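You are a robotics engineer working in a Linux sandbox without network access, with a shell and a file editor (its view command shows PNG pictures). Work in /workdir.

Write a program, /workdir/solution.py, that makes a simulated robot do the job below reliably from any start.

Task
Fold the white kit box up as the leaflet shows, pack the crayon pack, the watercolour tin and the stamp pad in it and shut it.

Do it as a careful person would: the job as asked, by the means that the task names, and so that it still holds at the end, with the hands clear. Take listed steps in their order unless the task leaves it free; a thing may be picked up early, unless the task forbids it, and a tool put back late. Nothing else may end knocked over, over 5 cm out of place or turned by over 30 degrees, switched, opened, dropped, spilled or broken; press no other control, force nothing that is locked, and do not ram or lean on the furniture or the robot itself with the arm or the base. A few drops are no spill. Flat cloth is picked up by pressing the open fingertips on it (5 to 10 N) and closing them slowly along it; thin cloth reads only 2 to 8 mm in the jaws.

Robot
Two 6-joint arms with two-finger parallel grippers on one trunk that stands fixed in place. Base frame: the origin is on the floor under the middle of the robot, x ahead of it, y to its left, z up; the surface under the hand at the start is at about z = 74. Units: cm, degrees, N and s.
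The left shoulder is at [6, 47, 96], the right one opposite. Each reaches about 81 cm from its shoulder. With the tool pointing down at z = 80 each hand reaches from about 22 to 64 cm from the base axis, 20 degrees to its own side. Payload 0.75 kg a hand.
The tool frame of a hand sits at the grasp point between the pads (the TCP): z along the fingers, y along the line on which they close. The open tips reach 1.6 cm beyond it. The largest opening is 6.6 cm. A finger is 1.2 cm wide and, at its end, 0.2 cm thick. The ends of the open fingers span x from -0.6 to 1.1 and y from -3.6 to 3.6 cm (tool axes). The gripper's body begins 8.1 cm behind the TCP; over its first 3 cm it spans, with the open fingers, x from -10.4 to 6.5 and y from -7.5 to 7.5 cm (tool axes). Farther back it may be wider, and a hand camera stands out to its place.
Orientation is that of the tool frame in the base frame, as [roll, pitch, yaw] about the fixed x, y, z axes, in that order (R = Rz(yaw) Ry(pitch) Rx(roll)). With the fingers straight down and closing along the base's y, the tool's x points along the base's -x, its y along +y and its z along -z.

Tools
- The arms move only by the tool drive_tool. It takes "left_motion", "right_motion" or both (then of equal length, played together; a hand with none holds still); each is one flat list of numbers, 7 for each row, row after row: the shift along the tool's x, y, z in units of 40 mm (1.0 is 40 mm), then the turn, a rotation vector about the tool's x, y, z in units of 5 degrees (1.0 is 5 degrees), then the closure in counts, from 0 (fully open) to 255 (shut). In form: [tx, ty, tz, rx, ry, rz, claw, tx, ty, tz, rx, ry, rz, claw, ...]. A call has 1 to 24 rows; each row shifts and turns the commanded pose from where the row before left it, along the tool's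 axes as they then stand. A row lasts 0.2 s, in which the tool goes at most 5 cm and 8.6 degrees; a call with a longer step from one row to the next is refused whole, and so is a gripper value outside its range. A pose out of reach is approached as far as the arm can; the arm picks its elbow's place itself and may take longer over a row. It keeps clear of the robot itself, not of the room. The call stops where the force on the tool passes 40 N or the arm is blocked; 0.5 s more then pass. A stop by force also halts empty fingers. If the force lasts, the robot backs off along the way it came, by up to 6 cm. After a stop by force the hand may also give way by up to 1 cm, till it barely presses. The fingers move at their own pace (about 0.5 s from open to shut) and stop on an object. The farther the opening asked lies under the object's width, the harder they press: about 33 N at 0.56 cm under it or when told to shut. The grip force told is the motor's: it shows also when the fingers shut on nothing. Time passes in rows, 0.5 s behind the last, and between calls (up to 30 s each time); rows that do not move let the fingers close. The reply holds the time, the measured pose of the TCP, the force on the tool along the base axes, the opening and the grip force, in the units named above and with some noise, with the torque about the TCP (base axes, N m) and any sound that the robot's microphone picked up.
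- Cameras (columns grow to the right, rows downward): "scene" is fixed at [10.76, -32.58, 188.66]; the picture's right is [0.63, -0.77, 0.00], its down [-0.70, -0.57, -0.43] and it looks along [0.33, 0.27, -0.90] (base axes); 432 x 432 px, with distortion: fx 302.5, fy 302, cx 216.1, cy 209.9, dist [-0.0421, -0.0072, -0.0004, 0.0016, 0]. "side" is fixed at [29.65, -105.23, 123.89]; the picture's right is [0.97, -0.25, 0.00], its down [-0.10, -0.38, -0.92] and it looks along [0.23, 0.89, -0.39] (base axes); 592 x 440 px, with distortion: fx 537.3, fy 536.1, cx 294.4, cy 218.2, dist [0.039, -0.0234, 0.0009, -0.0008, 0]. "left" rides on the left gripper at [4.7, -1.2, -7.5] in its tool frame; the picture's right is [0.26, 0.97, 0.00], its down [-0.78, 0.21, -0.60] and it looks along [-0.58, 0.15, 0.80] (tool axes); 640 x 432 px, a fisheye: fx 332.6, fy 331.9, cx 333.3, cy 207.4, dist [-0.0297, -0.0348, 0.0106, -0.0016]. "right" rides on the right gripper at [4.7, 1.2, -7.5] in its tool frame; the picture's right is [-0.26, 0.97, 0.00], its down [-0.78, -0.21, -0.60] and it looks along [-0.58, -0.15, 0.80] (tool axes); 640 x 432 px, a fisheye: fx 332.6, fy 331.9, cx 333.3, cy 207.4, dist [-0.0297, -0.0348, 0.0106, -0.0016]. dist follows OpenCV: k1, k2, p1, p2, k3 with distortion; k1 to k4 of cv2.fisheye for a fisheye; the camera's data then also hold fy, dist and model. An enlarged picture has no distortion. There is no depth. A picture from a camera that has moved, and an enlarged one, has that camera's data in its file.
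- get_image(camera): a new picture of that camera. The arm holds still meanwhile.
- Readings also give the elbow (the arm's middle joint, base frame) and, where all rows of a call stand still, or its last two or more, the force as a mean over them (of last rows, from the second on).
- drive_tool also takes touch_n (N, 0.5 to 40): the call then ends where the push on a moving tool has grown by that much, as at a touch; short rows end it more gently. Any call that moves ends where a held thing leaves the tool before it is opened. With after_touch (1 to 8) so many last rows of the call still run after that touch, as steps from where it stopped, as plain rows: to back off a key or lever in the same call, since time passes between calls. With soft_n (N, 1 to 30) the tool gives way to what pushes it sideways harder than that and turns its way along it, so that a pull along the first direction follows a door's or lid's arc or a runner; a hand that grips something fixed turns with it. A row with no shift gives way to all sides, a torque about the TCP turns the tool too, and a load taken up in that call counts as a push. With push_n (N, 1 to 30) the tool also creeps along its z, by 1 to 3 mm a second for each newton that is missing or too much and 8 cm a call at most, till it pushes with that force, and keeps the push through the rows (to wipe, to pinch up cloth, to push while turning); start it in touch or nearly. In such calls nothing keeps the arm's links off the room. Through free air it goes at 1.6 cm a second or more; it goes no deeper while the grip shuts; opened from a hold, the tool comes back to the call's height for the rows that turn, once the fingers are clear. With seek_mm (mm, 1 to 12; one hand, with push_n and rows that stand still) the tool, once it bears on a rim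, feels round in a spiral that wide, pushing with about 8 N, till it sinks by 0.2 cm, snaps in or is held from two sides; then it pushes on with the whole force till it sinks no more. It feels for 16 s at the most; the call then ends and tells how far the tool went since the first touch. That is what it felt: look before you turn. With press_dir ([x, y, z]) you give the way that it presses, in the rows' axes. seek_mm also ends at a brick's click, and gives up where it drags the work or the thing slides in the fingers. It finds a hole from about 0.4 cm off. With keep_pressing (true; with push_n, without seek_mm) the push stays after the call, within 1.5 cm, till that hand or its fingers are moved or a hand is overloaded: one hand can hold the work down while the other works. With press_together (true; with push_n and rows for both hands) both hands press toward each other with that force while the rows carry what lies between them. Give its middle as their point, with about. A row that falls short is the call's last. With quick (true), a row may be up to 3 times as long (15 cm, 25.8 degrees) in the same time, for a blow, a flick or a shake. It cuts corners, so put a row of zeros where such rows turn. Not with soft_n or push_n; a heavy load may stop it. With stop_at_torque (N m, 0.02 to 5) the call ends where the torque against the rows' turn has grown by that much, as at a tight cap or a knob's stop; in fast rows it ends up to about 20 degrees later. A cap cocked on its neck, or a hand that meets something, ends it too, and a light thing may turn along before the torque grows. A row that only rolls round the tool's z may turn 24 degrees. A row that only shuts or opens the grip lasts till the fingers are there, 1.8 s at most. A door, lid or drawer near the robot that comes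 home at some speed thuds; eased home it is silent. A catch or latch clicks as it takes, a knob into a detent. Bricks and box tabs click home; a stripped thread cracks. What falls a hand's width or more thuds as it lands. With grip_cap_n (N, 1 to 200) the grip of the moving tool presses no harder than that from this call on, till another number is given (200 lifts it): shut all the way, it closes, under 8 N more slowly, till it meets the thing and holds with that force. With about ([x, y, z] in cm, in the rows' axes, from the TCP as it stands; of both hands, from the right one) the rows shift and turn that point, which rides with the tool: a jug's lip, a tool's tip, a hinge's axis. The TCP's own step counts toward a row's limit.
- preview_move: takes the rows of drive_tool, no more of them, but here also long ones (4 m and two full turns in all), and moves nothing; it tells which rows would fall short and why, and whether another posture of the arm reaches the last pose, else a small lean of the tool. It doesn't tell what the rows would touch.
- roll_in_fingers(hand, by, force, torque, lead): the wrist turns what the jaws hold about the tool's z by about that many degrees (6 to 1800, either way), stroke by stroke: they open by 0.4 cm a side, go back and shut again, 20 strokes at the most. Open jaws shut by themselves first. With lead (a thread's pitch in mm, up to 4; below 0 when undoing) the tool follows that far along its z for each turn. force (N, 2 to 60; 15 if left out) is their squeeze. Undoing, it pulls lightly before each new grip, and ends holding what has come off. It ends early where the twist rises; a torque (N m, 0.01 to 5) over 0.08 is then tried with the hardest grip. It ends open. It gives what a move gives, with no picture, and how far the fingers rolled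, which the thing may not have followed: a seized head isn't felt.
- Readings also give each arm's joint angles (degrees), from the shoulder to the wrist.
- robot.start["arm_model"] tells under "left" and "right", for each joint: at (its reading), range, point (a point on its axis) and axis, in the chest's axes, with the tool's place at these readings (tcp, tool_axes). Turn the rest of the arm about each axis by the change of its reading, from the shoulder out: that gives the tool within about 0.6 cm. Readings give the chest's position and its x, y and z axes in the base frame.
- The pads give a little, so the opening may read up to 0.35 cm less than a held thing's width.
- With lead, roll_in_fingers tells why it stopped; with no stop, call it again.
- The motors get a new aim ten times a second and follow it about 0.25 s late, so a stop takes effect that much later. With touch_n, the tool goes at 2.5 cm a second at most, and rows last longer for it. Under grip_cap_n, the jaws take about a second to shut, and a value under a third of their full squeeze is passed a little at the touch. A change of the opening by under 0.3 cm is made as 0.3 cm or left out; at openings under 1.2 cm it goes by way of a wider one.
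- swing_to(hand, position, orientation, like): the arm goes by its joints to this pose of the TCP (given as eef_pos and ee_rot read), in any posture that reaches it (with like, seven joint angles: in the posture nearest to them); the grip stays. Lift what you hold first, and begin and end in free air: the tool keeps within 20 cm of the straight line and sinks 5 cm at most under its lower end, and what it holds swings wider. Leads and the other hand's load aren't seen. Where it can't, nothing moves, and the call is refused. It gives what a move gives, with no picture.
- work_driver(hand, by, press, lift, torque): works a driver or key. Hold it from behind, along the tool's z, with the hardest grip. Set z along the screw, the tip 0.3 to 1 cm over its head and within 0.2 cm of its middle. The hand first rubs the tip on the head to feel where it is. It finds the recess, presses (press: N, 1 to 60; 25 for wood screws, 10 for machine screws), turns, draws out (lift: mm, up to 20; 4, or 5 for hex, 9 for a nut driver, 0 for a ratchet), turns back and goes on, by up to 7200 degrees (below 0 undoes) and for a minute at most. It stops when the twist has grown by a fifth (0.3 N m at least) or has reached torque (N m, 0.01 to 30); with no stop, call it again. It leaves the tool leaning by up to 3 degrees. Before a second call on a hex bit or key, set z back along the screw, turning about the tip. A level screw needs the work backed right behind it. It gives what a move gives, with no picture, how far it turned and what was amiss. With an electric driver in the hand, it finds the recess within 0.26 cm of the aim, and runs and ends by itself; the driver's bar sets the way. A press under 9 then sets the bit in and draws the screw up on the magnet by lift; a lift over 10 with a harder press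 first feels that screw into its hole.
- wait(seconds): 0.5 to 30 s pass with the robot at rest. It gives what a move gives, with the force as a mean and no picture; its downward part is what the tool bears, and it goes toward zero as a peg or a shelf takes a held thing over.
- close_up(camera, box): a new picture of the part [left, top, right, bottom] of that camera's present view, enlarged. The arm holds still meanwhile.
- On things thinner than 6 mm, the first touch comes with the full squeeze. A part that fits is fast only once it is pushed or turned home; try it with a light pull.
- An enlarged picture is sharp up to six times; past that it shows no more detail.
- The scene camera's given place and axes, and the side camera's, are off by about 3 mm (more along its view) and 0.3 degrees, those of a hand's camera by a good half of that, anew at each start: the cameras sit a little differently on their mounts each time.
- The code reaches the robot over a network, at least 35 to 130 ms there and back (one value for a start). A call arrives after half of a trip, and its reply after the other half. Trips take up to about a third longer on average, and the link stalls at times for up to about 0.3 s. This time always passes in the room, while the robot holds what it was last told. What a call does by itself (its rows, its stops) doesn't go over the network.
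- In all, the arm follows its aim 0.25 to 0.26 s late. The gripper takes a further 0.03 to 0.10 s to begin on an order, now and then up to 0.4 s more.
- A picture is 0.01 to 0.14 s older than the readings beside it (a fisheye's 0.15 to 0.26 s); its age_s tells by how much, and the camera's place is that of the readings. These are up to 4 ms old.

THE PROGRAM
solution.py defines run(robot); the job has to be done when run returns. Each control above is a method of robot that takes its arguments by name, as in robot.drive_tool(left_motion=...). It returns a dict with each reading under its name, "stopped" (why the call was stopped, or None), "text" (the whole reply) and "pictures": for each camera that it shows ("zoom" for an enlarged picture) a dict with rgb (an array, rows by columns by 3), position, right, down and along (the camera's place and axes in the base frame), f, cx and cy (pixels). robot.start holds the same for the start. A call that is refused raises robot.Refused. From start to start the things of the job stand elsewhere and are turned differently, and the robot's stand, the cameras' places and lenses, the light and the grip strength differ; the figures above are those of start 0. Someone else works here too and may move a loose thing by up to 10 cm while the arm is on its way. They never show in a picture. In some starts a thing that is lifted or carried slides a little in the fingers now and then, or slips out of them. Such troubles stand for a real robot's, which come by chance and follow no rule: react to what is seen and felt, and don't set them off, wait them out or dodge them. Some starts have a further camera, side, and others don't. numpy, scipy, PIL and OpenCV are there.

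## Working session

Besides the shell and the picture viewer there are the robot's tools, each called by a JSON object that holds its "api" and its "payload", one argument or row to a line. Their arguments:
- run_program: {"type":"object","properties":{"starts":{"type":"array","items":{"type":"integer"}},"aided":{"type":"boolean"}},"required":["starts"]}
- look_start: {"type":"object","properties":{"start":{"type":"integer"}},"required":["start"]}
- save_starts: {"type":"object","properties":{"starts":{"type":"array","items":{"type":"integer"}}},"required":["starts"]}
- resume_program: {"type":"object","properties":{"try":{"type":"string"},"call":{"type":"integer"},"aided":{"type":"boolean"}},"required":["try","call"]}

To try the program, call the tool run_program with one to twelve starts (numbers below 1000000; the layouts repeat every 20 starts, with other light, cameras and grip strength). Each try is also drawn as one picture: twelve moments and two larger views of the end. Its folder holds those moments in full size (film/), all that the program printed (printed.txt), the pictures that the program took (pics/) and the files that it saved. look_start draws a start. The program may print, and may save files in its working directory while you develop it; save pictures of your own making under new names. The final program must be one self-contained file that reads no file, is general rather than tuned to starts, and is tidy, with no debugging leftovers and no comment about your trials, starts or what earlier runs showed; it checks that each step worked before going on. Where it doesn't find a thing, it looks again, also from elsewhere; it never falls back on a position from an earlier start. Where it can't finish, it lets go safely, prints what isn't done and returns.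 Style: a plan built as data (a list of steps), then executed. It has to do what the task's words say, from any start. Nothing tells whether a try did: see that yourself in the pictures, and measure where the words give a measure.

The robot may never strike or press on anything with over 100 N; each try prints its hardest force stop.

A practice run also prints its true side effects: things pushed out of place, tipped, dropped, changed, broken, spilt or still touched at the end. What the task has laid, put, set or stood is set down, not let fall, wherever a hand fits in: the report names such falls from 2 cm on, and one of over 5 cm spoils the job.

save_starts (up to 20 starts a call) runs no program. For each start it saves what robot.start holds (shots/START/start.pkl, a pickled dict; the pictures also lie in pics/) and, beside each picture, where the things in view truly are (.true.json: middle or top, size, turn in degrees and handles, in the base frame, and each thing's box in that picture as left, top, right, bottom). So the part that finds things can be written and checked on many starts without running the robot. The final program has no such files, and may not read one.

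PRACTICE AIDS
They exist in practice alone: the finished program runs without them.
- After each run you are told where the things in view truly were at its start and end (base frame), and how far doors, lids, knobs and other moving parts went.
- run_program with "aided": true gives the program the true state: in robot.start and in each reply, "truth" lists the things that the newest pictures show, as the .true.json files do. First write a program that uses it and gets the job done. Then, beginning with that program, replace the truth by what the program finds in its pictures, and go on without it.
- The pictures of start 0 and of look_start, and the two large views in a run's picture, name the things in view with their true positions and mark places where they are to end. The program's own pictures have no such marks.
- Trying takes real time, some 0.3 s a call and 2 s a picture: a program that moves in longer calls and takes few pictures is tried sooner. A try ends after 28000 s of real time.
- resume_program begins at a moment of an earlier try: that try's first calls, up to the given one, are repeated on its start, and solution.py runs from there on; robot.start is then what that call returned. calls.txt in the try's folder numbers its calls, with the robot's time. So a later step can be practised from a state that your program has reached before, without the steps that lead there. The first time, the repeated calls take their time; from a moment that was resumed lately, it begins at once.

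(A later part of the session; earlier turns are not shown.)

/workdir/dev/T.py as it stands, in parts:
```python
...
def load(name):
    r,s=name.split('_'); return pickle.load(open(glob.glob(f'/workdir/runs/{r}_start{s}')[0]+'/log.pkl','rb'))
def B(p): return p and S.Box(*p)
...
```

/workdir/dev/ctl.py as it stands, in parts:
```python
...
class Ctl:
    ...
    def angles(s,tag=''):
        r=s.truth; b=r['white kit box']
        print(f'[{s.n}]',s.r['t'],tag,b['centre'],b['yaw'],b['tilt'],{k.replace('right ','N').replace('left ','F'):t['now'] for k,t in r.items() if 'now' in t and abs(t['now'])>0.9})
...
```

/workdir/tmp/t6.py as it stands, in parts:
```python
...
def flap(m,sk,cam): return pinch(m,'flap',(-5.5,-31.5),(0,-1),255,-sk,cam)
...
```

```bash
cd /workdir; for s in 2 5; do echo "### $s"; awk '/^== raise the lid/{p=1} /^== pack the water/{p=0} p' runs/086_start$s/out.txt | grep -v '^== mark' | cut -c1-185 | sed 's/ e\[[^]]*\]//g'; done
```

```text
### 2
== raise the lid
[717] 844s approach: [38.7  0.6 74.2] th 15 up [ 0. -0.] back=19 NFE=79 FFE=87 ## off [-0.4  0.2 -0. ] 0d top+8
[723] 848s take: [38.7  0.6 74.6] th 15 up [-0.  3.] lid=2 flap=33 FFE=85 | R [ -1.8 -28.7   9.6] F[8 0 0] w0.17 ## off [-0.4  0.2 -0.1] 0d front-9 top+8
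[728] 854s approach: [40.7  0.9 74.2] th 5 up [-0.  0.] front=85 NFE=85 | R [ -1.9 -28.7   9.6] F[ 6  0 -1] w0.17 ## off [-0.4  0.2 -0.1] 0d top+8
[736] 860s hold_back_wall: [40.8  0.4 76.5] th 4 up [-0. 17.] front=89 lid=25 flap=28 | L [  0.1 -10.8   1.5] F[-5 12 17] w0.0 | R [ -1.8 -24.6  15.2] e[-0.   0.2 -0.2
[745] 877s raise_lid: [40.7  0.6 76.9] th 4 up [ 0. 20.] inner=89 lid=36 flap=3 NFE=90 | R [ -1.7 -23.2  16.8] F[-1  1  2] w0.17
[752] 882s carry_out: [40.5 -2.4 74.1] th 15 up [-0. -0.] inner=93 flap=12 NFE=84 FFE=83 ## off [-0.4  0.3 -0.1] 0d front-7 top+8
== fold the near wing
[759] 897s approach: [40.5 -2.4 74.1] th 15 up [-0. -0.] NFE=79 FFE=87 ## off [-0.4  0.3 -0.1] 0d front-8 top+8
[765] 902s take: [41.  -2.3 74.5] th 13 up [-1.  1.] front=81 lid=38 NFE=90 NW=8 | R [-11.3 -18.7  10.9] F[-1  1 -1] w0.17 ## off [-0.4  0.3 -0.2] 0d top+8 NFE-11
[774] 918s carry_out: [41.6 -1.3 74.1] th 9 up [0. 0.] lid=31 NW=64 | R [-10.8 -22.5  14. ] F[ 0  0 -5] w2.48 ## off [-0.4  0.4 -0.1] 0d top+8
== fold the flap
[780] 932s approach: [41.7 -1.3 74.1] th 9 up [ 0. -0.] front=90 ## off [-0.4  0.3 -0.1] 0d front-7
[786] 936s take: [41.7 -1.3 74.3] th 9 up [0. 1.] front=81 NFE=86 | R [ -1.8 -23.6  15.8] F[3 0 4] w0.17
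[795] 951s carry_out: [42.7 -1.9 74.2] th -25 up [0. 0.] front=89 top=89 inner=101 back=26 flap=57 NFE=90 | R [ -1.7 -20.8  18. ] F[ 0 -1 -5] w2.48
== fold the far wing
[799] 956s approach: [42.7 -1.4 74.1] th -20 up [ 0. -0.] top=81 back=22 | R [ 13.1 -20.6  11.6] F[-11  -7   0] w4.48
[805] 961s take: [42.3 -1.6 74.3] th -19 up [1. 0.] top=79 NFE=85 FFE=90 FW=8 | R [ 11.2 -16.8   7.6] F[-10  -7   2] w0.17
fold the far wing: a way is beyond the right arm's joints
[817] 973s <lambda>: [42.1 -1.5 74.2] th -18 up [-0. -0.] lid=36 NFE=90 FFE=83 FW=0 ## off [-0.5  0.3  0. ] 0d NFE-6
[821] 978s approach: [42.1 -1.5 74.2] th -18 up [-0.  0.] lid=38 FFE=90 ## off [-0.4  0.4  0. ] 0d FFE-7
[827] 982s take: [42.  -1.5 74.2] th -18 up [ 0. -0.]  | L [-9.4  0.1  2.9] F[ 2 -3  7] w0.17 ## off [-0.5  0.4 -0. ] 0d FFE-7
[836] 992s bring: [43.3 -0.5 74.1] th -25 up [-0. -0.] lid=36 FFE=83 ## off [-0.5  0.3  0. ] 0d top+6 inner+7
[840] 997s approach: [43.3 -0.5 74.1] th -25 up [ 0. -0.] inner=107
[846] 1002s take: [43.  -0.6 74.3] th -24 up [0. 1.] NFE=84 FFE=90 FW=9 | R [ 11.2 -16.7   7.8] F[-5 -5  3] w0.17 ## off [-0.5  0.4 -0.1] 0d FFE-7
fold the far wing: a way is beyond the right arm's joints
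[858] 1015s <lambda>: [42.7 -0.7 74.2] th -23 up [0. 0.] inner=100 NFE=90 FFE=83 FW=-0 ## off [-0.5  0.4 -0. ] 0d inner+7
[863] 1022s approach: [42.7 -0.7 74.1] th -23 up [ 0. -0.] top=73
[869] 1026s take: [42.5 -0.8 74.2] th -23 up [0. 0.] top=79 inner=110 NFE=84 FFE=90 FW=8 | R [ 11.3 -16.7   7.9] F[-7 -6  2] w0.17
fold the far wing: a way is beyond the right arm's joints
[881] 1039s <lambda>: [42.  -1.  74.1] th -22 up [-0.  0.] inner=100 NFE=90 FFE=85 FW=0 ## off [-0.5  0.4  0. ] 0d inner+10
NOT DONE fold the far wing
END [41.4 -0.6 74.2] th -22 up [-0. -0.] front=90 top=78 inner=110 back=18 lid=42 flap=57 near=89 NFE=84 NBE=91 NW=64 far=89 FFE=85 FBE=92 real 1934
### 5
== raise the lid
[797] 940s approach: [38.2  0.6 74.2] th 17 up [ 0. -0.] back=16 ## off [-0.3 -0.1 -0. ] 1d inner-8
[803] 945s take: [38.   0.6 74.6] th 17 up [0. 3.] lid=2 flap=32 | R [ -2.1 -28.9   8.8] F[ 9 -1  0] w0.17 ## off [-0.3 -0.2 -0. ] 0d inner-8
[808] 951s approach: [40.5  1.1 74.3] th 4 up [-0.  1.]  | R [ -2.1 -28.8   9.2] F[ 4  1 -1] w0.17 ## off [-0.3 -0.2  0.1] 0d inner-8
[816] 956s hold_back_wall: [40.7  0.5 76.7] th 4 up [ 0. 18.] lid=26 flap=27 | L [ -0.3 -11.1   1.5] F[-3  9 16] w0.0 | R [ -2.1 -25.   14.8] F[ 5  2
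[825] 974s raise_lid: [40.5  1.1 76.6] th 4 up [-0. 17.] front=90 lid=37 flap=3 | R [ -2.1 -23.2  16.6] F[-2 -1  3] w0.17 ## off [-0.3  0.1 -0. ] 0d top+9 inner-8 back
[832] 978s carry_out: [40.2 -2.3 74.1] th 15 up [-0. -0.] flap=12
== fold the near wing
[839] 995s approach: [40.2 -2.3 74.1] th 15 up [-0. -0.] inner=95
[845] 1000s take: [40.6 -2.2 74.5] th 13 up [-1.  1.] NW=7 | R [-11.1 -18.9  10.7] F[ 0 -1  0] w0.17
[854] 1016s carry_out: [41.3 -1.1 74.1] th 10 up [-0.  0.] lid=27 NW=63
== fold the flap
[860] 1028s approach: [41.3 -1.1 74.1] th 10 up [-0. -0.] 
[866] 1032s take: [41.3 -1.1 74.2] th 10 up [-0.  0.]  | R [ -2.  -25.3  14.2] F[ 2 -1  3] w0.17
[875] 1047s carry_out: [43.9  0.2 74.1] th -25 up [-0. -0.] lid=25 flap=64 | R [ -1.9 -23.5  17.7] F[ 1 -1 -4] w2.48
== fold the far wing
[880] 1054s approach: [43.9  0.2 74.1] th -25 up [0. 0.]  | R [ 15.3 -21.1   8.9] F[-8 -5  2] w4.48
[886] 1058s take: [43.6  0.3 74.7] th -23 up [1. 2.] front=88 top=71 inner=105 lid=29 FW=10 | R [ 11.4 -18.    6.9] F[-1 -1  0] w0.17
[896] 1076s carry_out: [40.7  1.4 74.1] th -10 up [0. 0.] front=90 top=80 FW=62 | R [ 11.6 -17.7  12. ] F[-2 -1 -4] w2.48 ## off [-0.4 -0.  -0. ] 0d top-9
== flatten the wings
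[900] 1082s approach: [40.7  1.4 74.1] th -10 up [0. 0.] inner=100 | R [ 11.6 -17.6  12.2] F[-1 -1 -4] w2.48 ## off [-0.5 -0.  -0. ] 0d top-9
[907] 1086s hold_back_wall: [40.6  1.  76.8] th -10 up [-0. 19.] lid=26 NFE=85 FFE=86 | L [ -0.  -11.1   1.7] F[ 8 -2 17] w0.0 ## off [-0.5 -0.1  0. ] 0d top-9
[912] 1098s approach: [40.6  1.  76.8] th -10 up [-0. 19.]  | L [ -0.1 -11.2   1.7] F[ 5  0 17] w0.0 ## off [-0.5 -0.   0. ] 0d top-9
[923] 1117s flatten_wings: [40.6  1.  76.8] th -10 up [-0. 19.] lid=5 NW=98 | L [  0.1 -11.1   1.7] F[ 4  2 16] w0.0 ## off [-0.4 -0.1  0.1] 0d top-9
[928] 1125s approach: [40.6  1.  76.8] th -10 up [-0. 19.]  | L [ -0.1 -11.2   1.7] F[ 4  2 17] w0.0 ## off [-0.4 -0.   0. ] 0d top-9
[939] 1143s flatten_wings: [40.6  1.  76.8] th -10 up [ 0. 19.] FW=100 | L [  0.  -11.1   1.7] F[-1  7 15] w0.0 ## off [-0.5 -0.1  0.1] 0d top-9
[948] 1155s carry_out: [40.7  1.6 74.1] th -10 up [-0.  0.] lid=9 NFE=90 NBE=89 FFE=90 FBE=89 ## off [-0.4 -0.   0.1] 1d top-9
== square the back ears
```

```bash
cd /workdir; for s in 1 5 6; do echo "### $s"; awk '/^== pack the water/{p=1} p' runs/086_start$s/out.txt | grep -v '^== mark' | cut -c1-250 | sed 's/ e\[[^]]*\]//g' | grep -v -e 'pack: ' -e 'carry_out: ' | cut -c1-215; done
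```

```text
### 1
== pack the watercolour tin
[790] 1004s watercolour tin: [46.  33.4 74.7] -104 in box [-1.  32.   0.9] 18/25 views 2  tilt 0 fresh True off [ 0.8 -0.2  0.2] -1 w6.59
[794] 1009s watercolour tin: [45.9 33.2 74.6] -104 in box [-1.  31.9  0.8] 37/39 views 3  tilt 0 fresh True off [ 0.7 -0.4  0. ] -1 w6.59
[803] 1018s watercolour tin: [44.   1.2 80.8] -109 in box [ 3.5 -0.1  6.6] 24/27 views 3  tilt 1 fresh True off [ 1.1 -0.4 -0.8] -8 w4.97
[814] 1029s watercolour tin: [43.7  1.7 73.9] -101 in box [ 3.1  0.5 -0.3] 24/34 views 3  tilt 0 fresh True off [ 0.6 -0.2 -0.3] -1 w5.67
== pack the crayons
== pack the stamp pad
[854] 1060s stamp pad: [55.1 31.9 74.1] -99 in box [ 8.2 32.3  0.1] 14/19 views 2  tilt 0 fresh True off [ 0.9  0.1 -0.5] -2 w5.91
[858] 1066s stamp pad: [55.  31.6 74.1] -99 in box [ 8.3 32.   0.2] 30/31 views 3  tilt 0 fresh True off [ 0.8 -0.2 -0.5] -2 w6.59
[868] 1076s stamp pad: [40.1  1.7 81.2] -108 in box [-0.4  0.3  5.9] 27/29 views 3  tilt 1 fresh True off [ 0.9 -0.3 -0.9] -7 w5.13
[878] 1084s stamp pad: [39.9  2.1 75.6] -102 in box [-0.6 -0.   0.3] 25/31 views 3  tilt 1 fresh True off [ 0.9 -0.1 -0.4] -2 w5.94
== shut the lid
[886] 1090s approach: [40.   1.8 74.1] th -11 up [0. 0.]  ## off [0.5 0.2 1.1] 7d front+6 top-16 inner-100 back+7
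  [894] TXT stopped in row 3 (left hand): the force on the tool passed its limit at 44 N (the readings are from after the stop); the commanded pose is now the measured one
shut the lid: stopped in row 3 (left hand): the force on the tool passed its limit at 44 N 
[904] 1106s <lambda>: [39.9  1.3 74.1] th -11 up [-0.  0.] back=23 lid=9 NBE=88 FBE=89 ## off [ 0.6 -0.  -0.1] 1d top-22 inner-106
[908] 1112s approach: [39.9  1.3 74.1] th -11 up [0. 0.] back=19 lid=3 NBE=91 FBE=92 ## off [ 0.6 -0.1 -0.2] 1d top-22 inner-106 near-6
[916] 1121s approach: [39.9  1.3 74.1] th -11 up [0. 0.] back=22 lid=9 NBE=88 | L [-0.   7.6  5.9] F[ 3  1 21] w0.0 ## off [ 0.7 -0.1 -0.1] 1d top-22 inner-106 near-7
[923] 1140s raise_back: [39.9  1.3 74.1] th -11 up [0. 0.] back=35 lid=21 far=91 | L [0.  7.5 5.7] F[ 2  1 21] w0.0 ## off [ 0.7 -0.1  0. ] 0d top-22 inner-106 near-8
[927] 1142s approach: [39.9  1.3 74.1] th -11 up [0. 0.]  | L [0.  7.6 5.7] F[ 1  0 20] w0.0 ## off [ 0.6 -0.1  0. ] 1d top-22 inner-106 near-8
[932] 1148s shut_lid: [39.9  1.3 74.1] th -11 up [-0.  0.] back=90 lid=51 near=83 NBE=92 | L [0.4 7.8 6. ] F[ 1  0 20] w0.0 | R [ 0.1 -6.2  6.6] F[ 0 -2 -5] w6.59 ## off [ 0.6 -0.2  0. ] 0d top-22 inner-106
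[937] 1151s shut_lid: [40.6  3.4 74.1] th -9 up [-0. -0.] lid=25 flap=72 near=91 NFE=85 | L [-0.2  4.3 16.6] F[ 2  6 -6] w2.67 | R [ 0.1 -8.   8.2] F[ -2 -10   6] w6.59 ## off [ 0.7 -0.1 -0. ] 1d top-17 inner+14 bac
[942] 1156s shut_lid: [42.1 10.3 74.1] th -11 up [ 0. -0.] back=58 lid=19 flap=64 | L [-0.  -7.9 16.5] F[ 3 -1  3] w2.75 | R [  0.  -15.    8.2] F[ 1 -1  0] w6.59 ## off [ 0.7 -0.1 -0. ] 0d top-17 inner+14
[945] 1162s shut_lid: [42.1 10.3 74.1] th -11 up [ 0. -0.]  | R [ -0.  -14.8   8.2] F[-1 -1  1] w6.59 ## off [ 0.6 -0.3  0. ] 0d top-17 inner+14 flap+15
[948] 1164s shut_lid: [42.1 10.3 74.1] th -11 up [ 0. -0.] flap=104 ## off [ 1.1  0.5 -1.8] 11d top-17 inner+21 back-21 lid+24 NW+8
[951] 1165s shut_lid: [42.1 10.3 74.1] th -11 up [ 0. -0.] flap=99 ## off [ 1.2  0.7 -2.8] 18d front-7 top-17 inner+21 back-34 lid+29 NW+10
[954] 1170s shut_lid: [42.1 10.3 74.1] th -11 up [-0. -0.] flap=53 | R [  0.1 -17.8   5.7] F[0 0 0] w6.59 ## off [ 0.9  0.1 -2.6] 18d front-13 top-17 inner+21 back-28 lid+11
[957] 1173s shut_lid: [42.1 10.3 74.1] th -11 up [-0. -0.] flap=2 NFE=77 | R [  0.2 -17.9   5.6] F[ 1 -1  1] w6.59 ## off [ 1.   0.1 -2.6] 18d front-13 top-17 inner+21 back-29 lid+22
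[960] 1176s shut_lid: [42.1 10.3 74.1] th -11 up [-0. -0.] flap=63 | R [ -0.  -17.6   5.6] F[ 1 -1  0] w6.59 ## off [ 0.9 -0.1 -2.5] 17d front-13 top-17 inner+21 back-26 lid+8
[965] 1182s shut_lid: [42.1 10.3 74.1] th -11 up [ 0. -0.] back=53 FW=95 | R [ -0.4 -16.4   4.4] F[-4 -7  1] w6.59 ## off [ 0.7 -0.4 -1.9] 13d front-13 top-17 inner+21 back-17
[981] 1214s approach: [42.1 10.3 74.1] th -11 up [0. 0.] back=45 flap=61 ## off [ 0.6 -0.4  0. ] 0d top-24 inner+21
[989] 1224s approach: [42.1 10.3 74.1] th -11 up [-0.  0.] back=41 lid=21 flap=63 FW=101 | L [-0.1  7.6  5.6] F[-2 -1 20] w0.0 ## off [ 0.6 -0.4  0.1] 1d top-24 inner+21
[994] 1230s shut_lid: [42.1 10.3 74.1] th -11 up [0. 0.] back=90 lid=50 | L [-0.2  7.4  5.7] F[ 2 -1 21] w0.0 | R [-0.  -6.4  6.4] F[-2 -4 -1] w6.59 ## off [ 0.6 -0.3  0. ] 1d top-24 inner+21
[999] 1233s shut_lid: [43.  13.  74.1] th -10 up [-0. -0.] front=92 back=88 lid=23 flap=75 NFE=85 FFE=85 | L [ 0.3  4.2 17.7] F[ 0  5 -6] w2.7 | R [ 0.1 -8.3  7.9] F[ -2 -11   7] w6.59 ## off [ 0.7 -0.9  0.1] 1d top
[1003] 1237s shut_lid: [43.9 18.6 74.1] th -11 up [ 0. -0.] back=63 lid=13 flap=114 ## off [ 0.7 -0.9 -2.3] 17d top-14 inner+26 back+24 lid+86 flap-14
[1006] 1243s shut_lid: [43.9 18.6 74.1] th -11 up [0. 0.] front=90 back=59 lid=20 flap=104 near=93 FFE=90 ## off [ 0.5 -1.5 -1.4] 12d top-14 inner+26 back+32 lid+53
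[1009] 1245s shut_lid: [43.9 18.6 74.1] th -11 up [0. 0.] near=91 | L [ 0.7 -0.6  9. ] F[ 2 -1  2] w2.75 ## off [ 0.4 -1.4 -0.8] 8d top-14 inner+26 back+36 lid+53
[1012] 1247s shut_lid: [43.9 18.6 74.1] th -11 up [-0.  0.] flap=99 NFE=90 FBE=88 | L [0.5 0.8 6.8] F[-8  0  3] w2.75 ## off [ 0.3 -1.2  0. ] 1d top-14 inner+26 back+42 lid+53
[1015] 1252s shut_lid: [43.9 18.6 74.1] th -11 up [-0.  0.] flap=95 | L [0.6 1.8 6.9] F[ 0  0 -5] w4.24 ## off [ 0.4 -1.2  0. ] 0d top-14 inner+26 back+43 lid+52
[1018] 1254s shut_lid: [43.9 18.6 74.1] th -11 up [-0.  0.] flap=90 | L [0.6 2.  5.4] F[1 0 3] w4.24 ## off [ 0.4 -1.2  0. ] 1d front-7 top-14 inner+26 back+43 lid+53
[1021] 1256s shut_lid: [43.9 18.6 74.1] th -11 up [-0.  0.] flap=88 FBE=84 | L [0.3 1.6 4.1] F[-3 -1  5] w3.92 ## off [ 0.4 -1.2  0. ] 0d front-7 top-14 inner+26 back+43 lid+60 ## weak 34/50
[1026] 1264s shut_lid: [43.9 18.6 74.2] th -11 up [ 0. -0.] back=57 FBE=93 | L [0.4 1.8 4. ] F[ 0 -1 15] w3.78 ## off [ 0.4 -1.4 -0. ] 0d front-10 top-14 inner+26 back+47 lid+49 FBE-10
NOT DONE shut the lid
END [44.2 15.9 74.5] th -11 up [ 1. -0.] front=67 top=70 inner=132 back=116 lid=63 flap=92 near=93 NFE=85 NBE=97 NW=99 far=92 FFE=85 FBE=90 FW=100 real 2460
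### 5
== pack the watercolour tin
[952] 1158s watercolour tin: [47.9 31.3 74.5] -91 in box [ 2.4 30.6  0.6] 16/21 views 2  tilt 0 fresh True off [-0.3 -0.1 -0.1] -3 w6.61
[956] 1162s watercolour tin: [47.9 31.1 74.4] -89 in box [ 2.4 30.4  0.5] 33/34 views 3  tilt 0 fresh True off [-0.3 -0.3 -0.1] -1 w6.61
[965] 1171s watercolour tin: [43.6  1.4 81.5] -101 in box [3.2 0.3 7.3] 26/28 views 3  tilt 0 fresh True off [-0.3 -0.1 -0.1] -1 w4.97
[976] 1182s watercolour tin: [43.8  1.2 73.8] -100 in box [ 3.5  0.2 -0.4] 31/41 views 3  tilt 0 fresh True off [-0.4 -0.  -0.5] -0 w5.67
== pack the crayons
== pack the stamp pad
[1020] 1215s stamp pad: [57.1 32.  74.2] -86 in box [11.4 32.8  0. ] 19/24 views 2  tilt 0 fresh True off [-0.3  0.  -0.4] -4 w5.92
[1024] 1220s stamp pad: [57.1 31.9 74.1] -83 in box [11.5 32.7 -0.1] 36/36 views 3  tilt 0 fresh True off [-0.3 -0.1 -0.5] -1 w6.61
[1034] 1230s stamp pad: [39.8  1.  81.7] -101 in box [-0.3 -0.7  7.5] 31/31 views 3  tilt 0 fresh True off [-0.3 -0.3 -0.8] -1 w5.14
[1044] 1240s stamp pad: [40.1  1.8 76. ] -100 in box [-0.2  0.2  1.9] 25/33 views 3  tilt 1 fresh True off [-0.3 -0.3  0. ] -1 w5.95
== shut the lid
[1052] 1244s approach: [40.6  1.5 74.2] th -10 up [ 0. -0.]  ## off [-0.4  0.   0. ] 0d top-17 inner-6
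[1060] 1254s approach: [40.7  1.5 74.1] th -10 up [-0.  0.] back=26 lid=9 FBE=89 | L [-0.2  7.5  5.7] F[-4  2 22] w0.0 ## off [-0.4  0.  -0.1] 1d top-22 inner-107 lid-10
[1067] 1272s raise_back: [40.7  1.5 74.1] th -10 up [-0.  0.] back=33 lid=21 NBE=90 NW=96 | L [-0.2  7.6  5.5] F[-3  2 22] w0.0 ## off [-0.5  0.   0. ] 0d top-22 inner-107 lid+6
[1071] 1274s approach: [40.7  1.5 74.1] th -10 up [-0.  0.] back=35 | L [-0.1  7.6  5.5] F[-1  2 22] w0.0 ## off [-0.5  0.   0. ] 1d top-22 inner-107
[1076] 1280s shut_lid: [40.7  1.5 74.1] th -10 up [-0.  0.] back=90 lid=49 NW=98 FBE=93 | L [-0.7  7.7  5.2] F[-1  1 22] w0.0 | R [-0.2 -6.1  6.5] F[-1 -2 -3] w6.58 ## off [-0.3 -0.2 -0. ] 0d top-22 inner-107
[1081] 1283s shut_lid: [40.7  1.5 74.1] th -10 up [-0. -0.] front=93 NFE=85 NW=96 FFE=86 | R [-0.2 -6.   6.6] F[ 1 -1 -3] w6.58 ## off [-0.4 -0.1 -0. ] 0d top-21 inner-107
[1086] 1287s shut_lid: [40.7  1.6 74.1] th -10 up [0. 0.] front=90 lid=52 flap=101 | L [ 0.3  3.6 13.7] F[3 2 6] w2.8 | R [-0.1 -6.   6.7] F[ 2  0 -4] w6.61 ## off [-0.3 -0.2 -0. ] 0d top-21 inner-107
[1089] 1290s shut_lid: [40.7  1.6 74.1] th -10 up [0. 0.] lid=70 flap=104 NFE=90 NW=98 FFE=90 | L [0.2 5.5 9.4] F[2 0 3] w2.83 | R [-0.1 -6.   6.7] F[ 1 -1 -4] w6.61 ## off [-0.3 -0.2  0. ] 1d top-21 inner-107
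[1092] 1291s shut_lid: [40.7  1.6 74.1] th -10 up [0. 0.] lid=76 | L [0.3 5.2 9. ] F[2 0 3] w2.83 | R [-0.1 -6.5  6.9] F[ 3 -1 -4] w6.61 ## off [-0.4 -0.3 -0.7] 5d front-9 top-28 inner-113
[1095] 1293s shut_lid: [40.7  1.6 74.1] th -10 up [-0.  0.] lid=81 flap=101 | L [0.2 5.  8.7] F[2 1 3] w2.83 | R [-0.1 -7.   7. ] F[ 1  0 -4] w6.61 ## off [-0.3 -0.3 -1.1] 8d front-9 top-28 inner-113 back-8
[1098] 1297s shut_lid: [40.7  1.7 74.1] th -10 up [-0.  0.] flap=95 | L [0.  5.7 9.2] F[-2  2 -1] w4.06 | R [-0.1 -7.1  7.1] F[ 1  1 -3] w6.58 ## off [-0.3 -0.3 -1.1] 8d front-7 top-28 inner-113 back-8
[1101] 1298s shut_lid: [40.7  1.7 74.1] th -10 up [0. 0.] lid=87 flap=92 | L [-0.   6.   7.7] F[ 3 -2  3] w4.38 | R [-0.1 -7.2  7.1] F[ 2  1 -3] w6.58 ## off [-0.3 -0.3 -1.3] 9d front-7 top-28 inner-113 back-8
[1104] 1300s shut_lid: [40.7  1.7 74.1] th -10 up [0. 0.] lid=93 flap=87 | L [0.2 6.  6.4] F[ 3 -1  4] w3.78 | R [-0.  -7.3  7.2] F[ 2  1 -2] w6.58 ## off [-0.3 -0.4 -1.4] 10d top-28 inner-113 back-9
[1109] 1305s shut_lid: [40.7  1.7 74.1] th -10 up [0. 0.]  | L [0.1 6.  6.1] F[ 1 -2 14] w3.88 | R [-0.3 -7.   6.2] F[ -4 -10   3] w6.61 ## off [-0.3 -0.3 -1.4] 10d front-7 top-24 inner-113 back-9
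END [40.4  1.3 73.7] th -10 up [-0. -3.] front=86 top=49 inner=-2 back=87 lid=93 flap=88 near=89 NFE=88 NBE=90 NW=98 far=89 FFE=89 FBE=89 FW=98 real 2525
### 6
== pack the watercolour tin
[757] 945s watercolour tin: [41.1 34.3 74.3] -98 in box [-4.4 32.   0.2] 19/26 views 2  tilt 0 fresh True off [-0.3  0.1 -0.3] -0 w6.61
[761] 949s watercolour tin: [41.  34.  74.3] -98 in box [-4.5 31.7  0.3] 40/40 views 3  tilt 0 fresh True off [-0.4 -0.2 -0.2] -0 w6.61
[770] 959s watercolour tin: [43.6  2.2 81.2] -99 in box [3.3 1.3 5.7] 19/22 views 3  tilt 1 fresh True off [ 0.   0.  -0.2] 0 w4.96
[781] 968s watercolour tin: [43.8  1.8 73.6] -98 in box [ 3.5 -0.2 -1.8] 32/46 views 3  tilt 0 fresh True off [ 0.   0.1 -0.7] 1 w5.65
== pack the crayons
== pack the stamp pad
[821] 999s stamp pad: [50.3 33.4 74.1] -95 in box [ 4.8 32.5  0.1] 14/18 views 2  tilt 0 fresh True off [-0.2  0.2 -0.5] -3 w5.89
[825] 1004s stamp pad: [50.1 33.2 74.2] -93 in box [ 4.7 32.3  0.2] 30/30 views 3  tilt 0 fresh True off [-0.4 -0.  -0.4] -1 w6.61
[834] 1012s stamp pad: [40.2  2.9 81.9] -101 in box [-0.1  1.6  6.4] 20/23 views 3  tilt 1 fresh True off [ 0.1  0.1 -0.1] -2 w5.13
[845] 1022s stamp pad: [40.   2.4 75.3] -98 in box [-0.3  0.2 -0. ] 26/32 views 3  tilt 1 fresh True off [-0.1  0.2 -0.7] 1 w5.94
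== shut the lid
[853] 1026s approach: [40.4  1.7 74.1] th -10 up [-0.  0.]  ## off [-0.1  0.5  1.2] 8d top-11 inner+20 back+9 NFE-11
[861] 1035s approach: [40.4  1.7 74.2] th -10 up [-0. -0.] lid=8 | L [0.2 8.5 3.3] F[ 5 -1 17] w0.0 ## off [-0.2  0.3  1.6] 5d top-11 inner+20 lid+8 near+6 NFE-7
[865] 1036s approach: [40.4  1.7 74.1] th -10 up [0. 0.] back=15 NW=102 | L [0.1 8.3 3.2] F[ 3 -1 20] w0.0 ## off [-0.1  0.4  1.7] 5d top-11 inner+20 lid+8 flap+6
[872] 1054s raise_back: [40.5  1.8 74.1] th -9 up [0. 0.] back=33 lid=19 near=91 NW=99 far=91 | L [0.  8.3 4.1] F[ 0  2 18] w0.0 ## off [-0.1  0.5  0.9] 5d top-11 inner+20
[876] 1056s approach: [40.5  1.8 74.1] th -9 up [0. 0.]  | L [-0.   8.3  4.2] F[ 1  1 19] w0.0 ## off [0.  0.5 0.8] 5d top-11 inner+20
[881] 1062s shut_lid: [40.5  1.9 74.1] th -9 up [-0.  0.] back=91 lid=34 flap=51 NBE=97 FBE=97 | L [-0.4  8.1  4.7] F[ 0  2 20] w0.0 | R [ 1.1 -6.1  8.2] F[ 1 -8 -1] w6.61 ## off [-0.   0.4  0.4] 3d top-11 inner+20
[886] 1066s shut_lid: [41.6  8.7 74.2] th -9 up [-0.  0.] front=93 back=68 lid=21 NFE=84 NBE=93 FFE=87 FBE=93 | L [ 0.2 -4.9 20.4] F[-11   9  -4] w2.73 | R [  0.6 -12.4   9.1] F[-1 -2  0] w6.58 ## off [-0.1 -0.  -0.
shut the lid: a way is beyond the left arm's joints
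[899] 1084s <lambda>: [41.6  9.  74.1] th -9 up [-0.  0.] front=90 back=32 lid=19 NFE=90 FFE=90 ## off [-0.2  0.2  0. ] 1d top-11 inner+20
[903] 1090s approach: [41.6  9.  74.1] th -9 up [-0.  0.] back=37 ## off [-0.   0.7  1.2] 9d top-11 inner+20 back+6
[914] 1103s approach: [41.6  9.  74.1] th -9 up [0. 0.] back=43 | L [-0.6  8.2 -2.2] F[-6  3  5] w0.0 ## off [-0.   0.7  1.1] 8d top-11 inner+20
[919] 1108s shut_lid: [41.7  9.2 74.1] th -9 up [-0.  0.] back=87 lid=45 near=96 far=94 | L [-0.5  8.8  0.2] F[-8  4 11] w0.0 | R [ 0.2 -6.8  6.5] F[-1 -2 -5] w6.58 ## off [-0.1  0.1  0. ] 1d top-11 inner+20 lid+6
[924] 1112s shut_lid: [42.5 12.9 74.1] th -9 up [ 0. -0.] front=93 back=77 lid=24 flap=54 near=91 NFE=87 far=91 | L [-0.1  3.  17. ] F[-6  3 -4] w2.75 | R [ 0.2 -8.9  7.9] F[ 0 -2 -2] w6.58 ## off [-0.2  0.1  1.7] 1
[928] 1116s shut_lid: [43.5 18.2 74.2] th -9 up [0. 0.] front=90 back=58 lid=8 flap=89 ## off [-0.4 -0.3  1.6] 12d top-11 inner+20 back+37 lid+72
[931] 1122s shut_lid: [43.5 18.2 74.1] th -9 up [-0. -0.] back=53 lid=18 flap=64 ## off [-1.1 -4.9  2.3] 7d top-11 inner+20 back+50 lid+60 flap+40
[934] 1125s shut_lid: [43.5 18.2 74.1] th -9 up [ 0. -0.]  | L [0.2 4.1 7.9] F[ 0 -1  3] w2.75 ## off [-1.1 -4.8  2.3] 7d top-11 inner+20 back+50 lid+56 flap+40
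[937] 1127s shut_lid: [43.5 18.2 74.1] th -9 up [-0. -0.]  | L [0.3 4.5 6.8] F[ 1 -1  3] w2.75 ## off [-1.1 -4.7  2.3] 7d top-11 inner+20 back+50 lid+60 flap+35 ## weak 36/51
[940] 1132s shut_lid: [43.5 18.2 74.1] th -9 up [-0. -0.]  | L [0.1 5.5 7. ] F[-9  5  0] w4.26 ## off [-1.  -4.6  2.3] 7d top-11 inner+20 back+50 lid+61 flap+31
[943] 1134s shut_lid: [43.5 18.2 74.1] th -9 up [0. 0.]  | L [0.1 5.8 5.5] F[2 0 3] w4.55 ## off [-1.  -4.5  2.3] 7d top-11 inner+20 back+50 lid+66 flap+26
[946] 1137s shut_lid: [43.5 18.2 74.1] th -9 up [-0.  0.] flap=88 NFE=90 | L [0.1 5.7 4. ] F[3 1 3] w3.86 ## off [-1.  -4.4  2.3] 7d top-11 inner+20 back+50 lid+62
[951] 1143s shut_lid: [43.5 18.2 74.1] th -9 up [0. 0.]  | L [-0.5  6.   2.9] F[ 1 -1  3] w3.86 ## off [-1.  -4.6  2.3] 6d top-11 inner+20 back+51 lid+61
[967] 1178s approach: [43.5 18.2 74.1] th -9 up [0. 0.] back=41 lid=51 flap=56 NW=102 ## off [-0.4 -0.1 -0. ] 1d top-11 inner+15 back-23 NBE+19 ## weak 63/89
[975] 1189s approach: [43.5 18.2 74.1] th -9 up [0. 0.]  | L [0.2 7.8 5.5] F[ 2 -1 19] w0.0 ## off [-0.4 -0.3  0. ] 1d top-11 inner+15 back-23 NBE+21 FBE+10 ## weak 47/67
[982] 1209s raise_back: [43.5 18.2 74.1] th -8 up [-0.  0.] lid=21 flap=64 NBE=114 FBE=103 FW=101 | L [0.3 7.7 5.5] F[ 1  0 19] w0.0 ## off [-0.5 -0.2  0. ] 0d top-11 inner+15
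[986] 1212s approach: [43.5 18.2 74.1] th -8 up [-0.  0.]  | L [0.3 7.7 5.5] F[ 1 -1 20] w0.0 ## off [-0.5 -0.2  0. ] 1d top-11 inner+15
[991] 1218s shut_lid: [43.5 18.2 74.1] th -9 up [-0.  0.] back=86 lid=56 near=95 NBE=93 NW=99 FBE=93 | L [0.1 7.5 5.3] F[ 2 -1 19] w0.0 | R [ 0.  -6.6  6.2] F[ -6 -10   4] w6.61 ## off [-0.3  0.1 -0. ] 0d top-11 in
[996] 1221s shut_lid: [44.1 19.9 74.1] th -7 up [0. 0.] back=91 lid=25 flap=79 near=91 NFE=97 FFE=94 | L [ 0.1  4.6 17. ] F[ 3  7 -7] w2.7 | R [-0.1 -8.1  7.5] F[ -6 -16  14] w6.61 ## off [-0.3  0.1 -0. ] 1d top-11 
[1000] 1225s shut_lid: [44.6 23.9 74.1] th -8 up [-0. -0.] back=72 lid=14 flap=124 ## off [-0.5 -0.2  0. ] 1d top-11 inner+15 back+27 lid+63 flap-24 NBE+21 FBE+10 ## weak 28/40
[1003] 1232s shut_lid: [44.6 23.9 74.1] th -8 up [-0.  0.] back=68 lid=24 flap=104 near=87 NFE=90 FFE=90 ## off [-0.5 -0.6  0. ] 1d top-11 inner+15 back+36 lid+48 NFE+8 NBE+21 FBE+10
[1006] 1234s shut_lid: [44.6 23.9 74.1] th -8 up [-0.  0.] near=93 | L [0.2 2.5 8.1] F[-1  0  3] w2.78 ## off [-0.5 -0.7  0. ] 1d top-11 inner+15 back+36 lid+48 NFE+8 NBE+21 FBE+10
[1009] 1236s shut_lid: [44.6 23.9 74.1] th -8 up [-0.  0.] flap=99 | L [0.1 2.7 6.8] F[-7  0  3] w2.78 ## off [-0.5 -0.6  0. ] 1d top-11 inner+15 back+36 lid+49 NFE+8 NBE+21 FBE+10
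[1012] 1240s shut_lid: [44.6 23.9 74.1] th -8 up [-0.  0.] flap=95 | L [0.1 3.7 6.9] F[ 0  0 -5] w4.0 ## off [-0.5 -0.6 -0. ] 0d top-11 inner+15 back+36 lid+49 NFE+8 NBE+21 FBE+10
[1015] 1242s shut_lid: [44.6 23.9 74.1] th -8 up [-0.  0.] flap=90 NW=102 | L [-0.1  4.1  5.3] F[ 1 -2  3] w4.29 | R [ -0.5 -11.6   5.5] F[-1 -2  1] w6.58 ## off [-0.4 -0.7  0. ] 0d front-6 top-11 inner+15 back+22 
[1018] 1245s shut_lid: [44.6 23.9 74.1] th -8 up [-0.  0.] flap=88 NW=98 | L [0.3 3.4 5.1] F[-5  1 20] w3.68 | R [ -0.5 -11.6   5.5] F[ 0 -2  1] w6.58 ## off [-0.4 -0.7  0. ] 0d front-6 top-11 inner+15 back+10 lid-
[1023] 1251s shut_lid: [44.5 24.1 74.2] th -8 up [-0. -0.] lid=29 NW=101 | L [0.3 3.4 5.2] F[ 6 -3 11] w3.71 | R [ -0.4 -11.3   5.7] F[ -6 -10   3] w6.58 ## off [-0.5 -0.6 -0. ] 1d top-11 inner+15 back+7 lid-7 NBE+
NOT DONE shut the lid
END [44.1 24.3 74. ] th -8 up [-0. -0.] front=91 top=68 inner=111 back=41 lid=26 flap=71 near=93 NFE=87 NBE=92 NW=99 far=91 FFE=84 FBE=93 FW=99 real 2511
```

```bash
cd /workdir; cat > tmp/q1.py <<'E'
import sys; sys.path.insert(0,'dev')
from T import *
for s in range(1,7):
    L=load(f'086_{s}'); out=[]
    for e in L:
        if 8<=e['step']<=11 and e['caller'] in('take','carry_out'):
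            t=B(e['true']); f=B(e['found'])
            out.append(f"{e['step']}{e['caller'][0]} {t.angles['back']:.0f}/{t.angles['lid']:.0f}"+(f" f{t.angles['flap']:.0f}" if e['step']==10 else '')+(f" {e['grips'][0][3:5]} q4={e['joints']['right'][4]:.0f} w{e['readings']['right_width']}" if e['grips'] and e['step']==10 else ''))
    print(s,' | '.join(out[:8]))
E
python3 tmp/q1.py; grep -h -A3 '^truly, parts' /dev/null; ls runs/086_start2/film | head -20
```

```text
1 8t 19/2 | 8c 19/34 | 9t 18/36 | 9c 18/30 | 10t 18/31 f12 (90, 1) q4=64 w0.19 | 10c 24/31 f57 | 11t 17/39 | 11c 18/27
2 8t 20/2 | 8c 20/35 | 9t 19/38 | 9c 19/31 | 10t 19/32 f12 (90, 1) q4=61 w0.17 | 10c 26/32 f57 | 11t 21/34 | 11t 20/38
3 8t 19/2 | 8c 18/33 | 9t 17/37 | 9c 18/30 | 10t 18/30 f14 (90, 1) q4=60 w0.18 | 10c 26/31 f58 | 11t 22/35 | 11t 21/37
4 8t 19/2 | 8c 18/34 | 9t 18/38 | 9c 19/31 | 10t 18/31 f13 (90, 1) q4=62 w0.19 | 10c 25/32 f57 | 11t 20/34 | 11t 20/37
5 8t 18/2 | 8c 18/36 | 9t 18/38 | 9c 17/27 | 10t 17/27 f11 (90, 1) q4=62 w0.17 | 10c 18/25 f64 | 11t 17/29 | 11c 19/29
6 8t 19/2 | 8c 19/35 | 9t 18/38 | 9c 18/31 | 10t 18/31 f12 (90, 1) q4=63 w0.17 | 10c 22/29 f57 | 11t 19/32 | 11c 17/30
00_0s.png
01_43s.png
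02_79s.png
03_109s.png
04_157s.png
05_233s.png
06_338s.png
07_470s.png
08_649s.png
09_764s.png
10_896s.png
11_1040s.png
```

```bash
cd /workdir
cat dev/S.py; cat dev/ev.py; cat dev/V.py; cat dev/ov.py
```

```text
import sys; sys.path.insert(0,'/workdir')
from solution import *
import itertools
EARS=FRONT_EARS+BACK_EARS; PANELS=BLANK.panels
WALLS=dict(near=80,far=80,**{e:82 for e in EARS})
TRAY=dict(near=89,far=89,front=90,top=81,inner=98,back=35,**{e:(90 if 'front' in e else 82) for e in EARS})
def why(hand,way,boxes):
    e,q=best_posture(hand,way)
    if q is None or e<-5: return 'reach'
    t=follow(hand,way,q)
    return dict(joints=round(e,1),q0=np.round(t[0]).astype(int),q1=np.round(t[-1]).astype(int),room=round(min(room_gap(hand_points(hand,p)) for p in way),1),table=round(min(hand_points(hand,p,BODY_ONLY)[:,2].min()-74 for p in way),1),box=round(min(hand_gap(hand,p,b.points(),BODY_ONLY) for p,b in zip(way,boxes)),1))
def best(f,*grids,n=8):
    out=sorted(((round(float(f(*a)),2),a) for a in itertools.product(*grids)),key=lambda x:-x[0])[:n]
    for o in out: print('  ',o)
    return out
def fingers(hand,way,box,skip=()):
    """gap from fingers to each other panel"""
    out={n:round(float(min(hand_gap(hand,p,box.points([n]),slice(0,2)) for a,b in zip(way,way[1:]) for p in (a,a.toward(b,.5),b))),1) for n in PANELS if n not in skip}
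    return {k:v for k,v in out.items() if v<1}
"""replay logged looks through Eyes: python3 dev/ev.py 'GLOB' [N to draw]; env CAMS=all|asked|noside, V=1 verbose"""
import sys; sys.path.insert(0,'/workdir/dev')
from V import *
from multiprocessing import Pool
TR={'near':'right side','far':'left side','near front ear':'right front ear','near back ear':'right back ear','far front ear':'left front ear','far back ear':'left back ear','front':'front wall','top':'wall top','inner':'inner wall','back':'back wall','lid':'lid','near wing':'right lid wing','far wing':'left lid wing'}
MODE=os.environ.get('CAMS','asked')
class Rob2(Rob):
    def close_up(s,camera,box): return {'pictures':{'zoom':pic(s.e,camera)}}
    def get_image(s,camera): return {'pictures':{camera:pic(s.e,camera)}}
def replay(run,stop=None):
    L=[e for e in load(run) if e['caller']!='find' and 'readings' in e and e['true']]; rob=Rob2(L[0]); rob.start['pictures']={c:pic(L[0],c) for c in FIXED_CAMERAS if not(MODE=='noside' and c=='side')}
    arms=Arms(rob); eyes=Eyes(arms); out=[]; last=None; lasttrue=None
    for i,e in enumerate(L):
        if e['caller']=='roll_over' and e['n']>[x['n'] for x in L if x['caller']=='roll_over'][0]+130 and not os.environ.get('ALL'): continue
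        rob.e=e; arms.readings=e['readings']; true=Box(*e['true']); exp=Box(*e['expected']) if e['expected'] else None
        if exp and e['n']>L[i-1]['n'] and out and out[-1]['n']!=L[i-1]['n']: exp=true
        if e['caller']=='roll_over' or e['caller']=='carry_out' and e['step']==7: exp=exp.folded({k:true.angles[k]+np.random.default_rng(e['n']).normal(0,5) for k in ('front','top','inner','near','far','near front ear','far front ear')})
        elif exp and last and lasttrue:  # carry the errors of the last estimate over where nothing moved
            same=np.abs(lasttrue.change_to(exp))<.5; exp=exp.changed(np.clip(lasttrue.change_to(last),-15,15)*same*(np.arange(20)>=6))
        have=[c for c,_,_ in e['shots'] if c in HANDS]
        hands=have if MODE!='asked' or i==0 else [h for h in e['hands'] if h in have]
        t=time.time(); got=eyes.find_box(exp or FLAT.placed(45,0,0),hands,lost=not exp); t=time.time()-t; F,views=eyes.last; F=F._replace(state=got or F.state)
        d=true.change_to(F.state); d[8]+=d[7]; d[7]=0
        if d[6]>-99 and true.angles['front']>60: d[[10+3,10+6]]=0 if 0 else d[[13,16]]
        out.append(dict(run=run,n=e['n'],caller=e['caller'],step=e['step'],d=d,t=t,ok=got is not None,ratio=F.found.sum()/max(F.seen.sum(),1),found=F.found.sum(),sd=np.sqrt(np.diag(F.covariance))[:20],e=true.change_to(exp) if exp else d*0,front=true.angles['front'],fresh={k:TR.get(k,'lid flap') in e['fresh'] for k in CREASES}))
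        last,lasttrue=F.state,true
        if stop==e['n']:
            draw(F.state,views,true=true if os.environ.get('TRUE') else None); print('true',np.round(list(true.angles.values()))); print('exp ',out[-1]['e'].round(1)); print('fit ',d.round(1)); print('sd  ',out[-1]['sd'].round(1)); print(F.seen.round(),F.found.round(),F.errors.reshape(4,6)); break
    return out
if __name__=='__main__':
    runs=[os.path.basename(d) for g in sys.argv[1].split() for d in sorted(glob.glob('/workdir/runs/'+g))]
    if len(sys.argv)>2: replay(runs[0],int(sys.argv[2])); sys.exit()
    with Pool(2) as p: R=p.map(replay,runs,1)
    for r in R:
        D=np.array([x['d'] for x in r]); g=np.median(D[:,:6],0); bad=0
        print(r[0]['run'],len(r),'gauge',g.round(2),'t mean/max',np.mean([x['t'] for x in r]).round(1),max(x['t'] for x in r).__round__(1))
        for x in r:
            d=x['d'].copy(); d[:6]-=g; w={SHORT[k]:f"{round(v)}({round(e)})" for k,v,e in zip(CREASES,d[6:],x['e'][6:]) if abs(v)>float(os.environ.get('TOL',9)) and not('front ear' in k and x['front']>60) and x['fresh'][k]}
            if w or not x['ok'] or np.linalg.norm(d[:3])>.6 or np.linalg.norm(d[3:6])>3:
                bad+=1
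                if os.environ.get('V'): print(f"   {x['n']} s{x['step']} {x['caller'][:7]} {'' if x['ok'] else 'LOST'} r{x['ratio']:.2f} f{x['found']:.0f} p{np.linalg.norm(d[:3]):.1f} a{np.linalg.norm(d[3:6]):.0f}",' '.join(f'{k}={v}' for k,v in w.items()))
        print('  bad',bad)
    D=np.abs(np.array([x['d']-np.r_[np.median([y['d'][:6] for y in r],0),np.zeros(14)] for r in R for x in r]))
    print(list(SHORT.values())); print('p50',np.percentile(D,50,0).round(1)); print('p90',np.percentile(D,90,0).round(1)); print('p99',np.percentile(D,99,0).round(1))
"""vision harness: replays logged looks"""
import sys,glob,pickle,time,os; os.environ.setdefault('OPENBLAS_NUM_THREADS','1'); sys.path.insert(0,'/workdir')
import importlib.util
src=''.join(open(f'/workdir/src/{n}.py').read() for n in 'a_geometry b_box c_vision d_arms e_steps f_plan'.split()); exec(compile(src,'sol','exec'))
cv2.setNumThreads(1); np.set_printoptions(suppress=True,linewidth=220,precision=2)
SHORT = {n: ''.join(w[0] for w in n.split()).upper() if ' ' in n else n for n in CREASES}
def load(run):
    d=glob.glob(f'/workdir/runs/{run}')[0]; L=pickle.load(open(d+'/log.pkl','rb'))
    for e in L: e['dir']=d
    return L
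def pic(e,cam):
    for c,p,_ in e['shots']:
        if c==cam: return {**p,'rgb':cv2.imread(e['dir']+'/'+p['rgb'])[...,::-1].copy()}
class Rob:
    class Refused(Exception): pass
    def __init__(s,e): s.e=e; s.start={**e['readings'],'pictures':{}}
def draw(state,views,path='/workdir/tmp/a.png',true=None):
    fs=[]
    for v in views:
        im=v.picture['rgb'][...,::-1].copy(); im[v.clear<.5]=im[v.clear<.5]*.6+np.array([60,0,60])
        s=800/im.shape[1]; im=cv2.resize(im,None,fx=s,fy=s,interpolation=cv2.INTER_CUBIC)
        for st,col in ((true,(255,255,0)),(state,None)):
            if st is None: continue
            b=visible_borders(st,v)
            if not len(b.owner): continue
            ev,cl=edge_evidence(b,v,.2); q=(v.pixels(b.points+(np.abs(b.face)[:,None]*b.across)[:,None])+.5)*s-.5
            for qq,vis,x,bk in zip(q,b.visible,ev.max(1),b.backed):
                for p in qq[vis]: cv2.circle(im,tuple(int(c*16) for c in np.clip(p,-99,2000)),(20 if col else 36),col or ((0,200,0) if x>1.5 else (0,0,255)),1 if bk.mean()>.5 else -1,cv2.LINE_AA,4)
        f=f'/workdir/tmp/ov{len(fs)}.png'; cv2.imwrite(f,im); fs.append(f)
    os.system(f'python3 /workdir/dev/mont.py 2 800 '+' '.join(fs))
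"""overlay true box on the pictures of a log entry: python3 dev/ov.py RUN N"""
import sys,glob,pickle; sys.path.insert(0,'/workdir/dev')
from S import *
import geo
d=glob.glob(f'/workdir/runs/{sys.argv[1]}*')[0]; L=pickle.load(open(d+'/log.pkl','rb')); ims=[]
for e in L:
    if str(e['n']) not in sys.argv[2:]: continue
    b=Box(*e['true'])
    for cam,p,_ in e['shots']:
        im=cv2.imread(d+'/'+p['rgb']); s=800/im.shape[1]; im=cv2.resize(im,None,fx=s,fy=s,interpolation=cv2.INTER_CUBIC)
        for n,pa in PANELS.items():
            r=pa.outline
            for a,c in zip(r,r[1:]+r[:1]):
                P=along(b.point(n,*a),b.point(n,*c),1.0)
                if ((P-p['position'])@p['along']).min()>0: cv2.polylines(im,[np.int32(((geo.project(p,P)+.5)*s-.5)*16)],False,(0,0,255),1,cv2.LINE_AA,4)
        f=f'/workdir/tmp/ov{len(ims)}.png'; cv2.imwrite(f,im); ims.append(f)
import os; os.system(f'python3 /workdir/dev/mont.py {2 if len(ims)<5 else 3} {800 if len(ims)<5 else 640} '+' '.join(ims))
```

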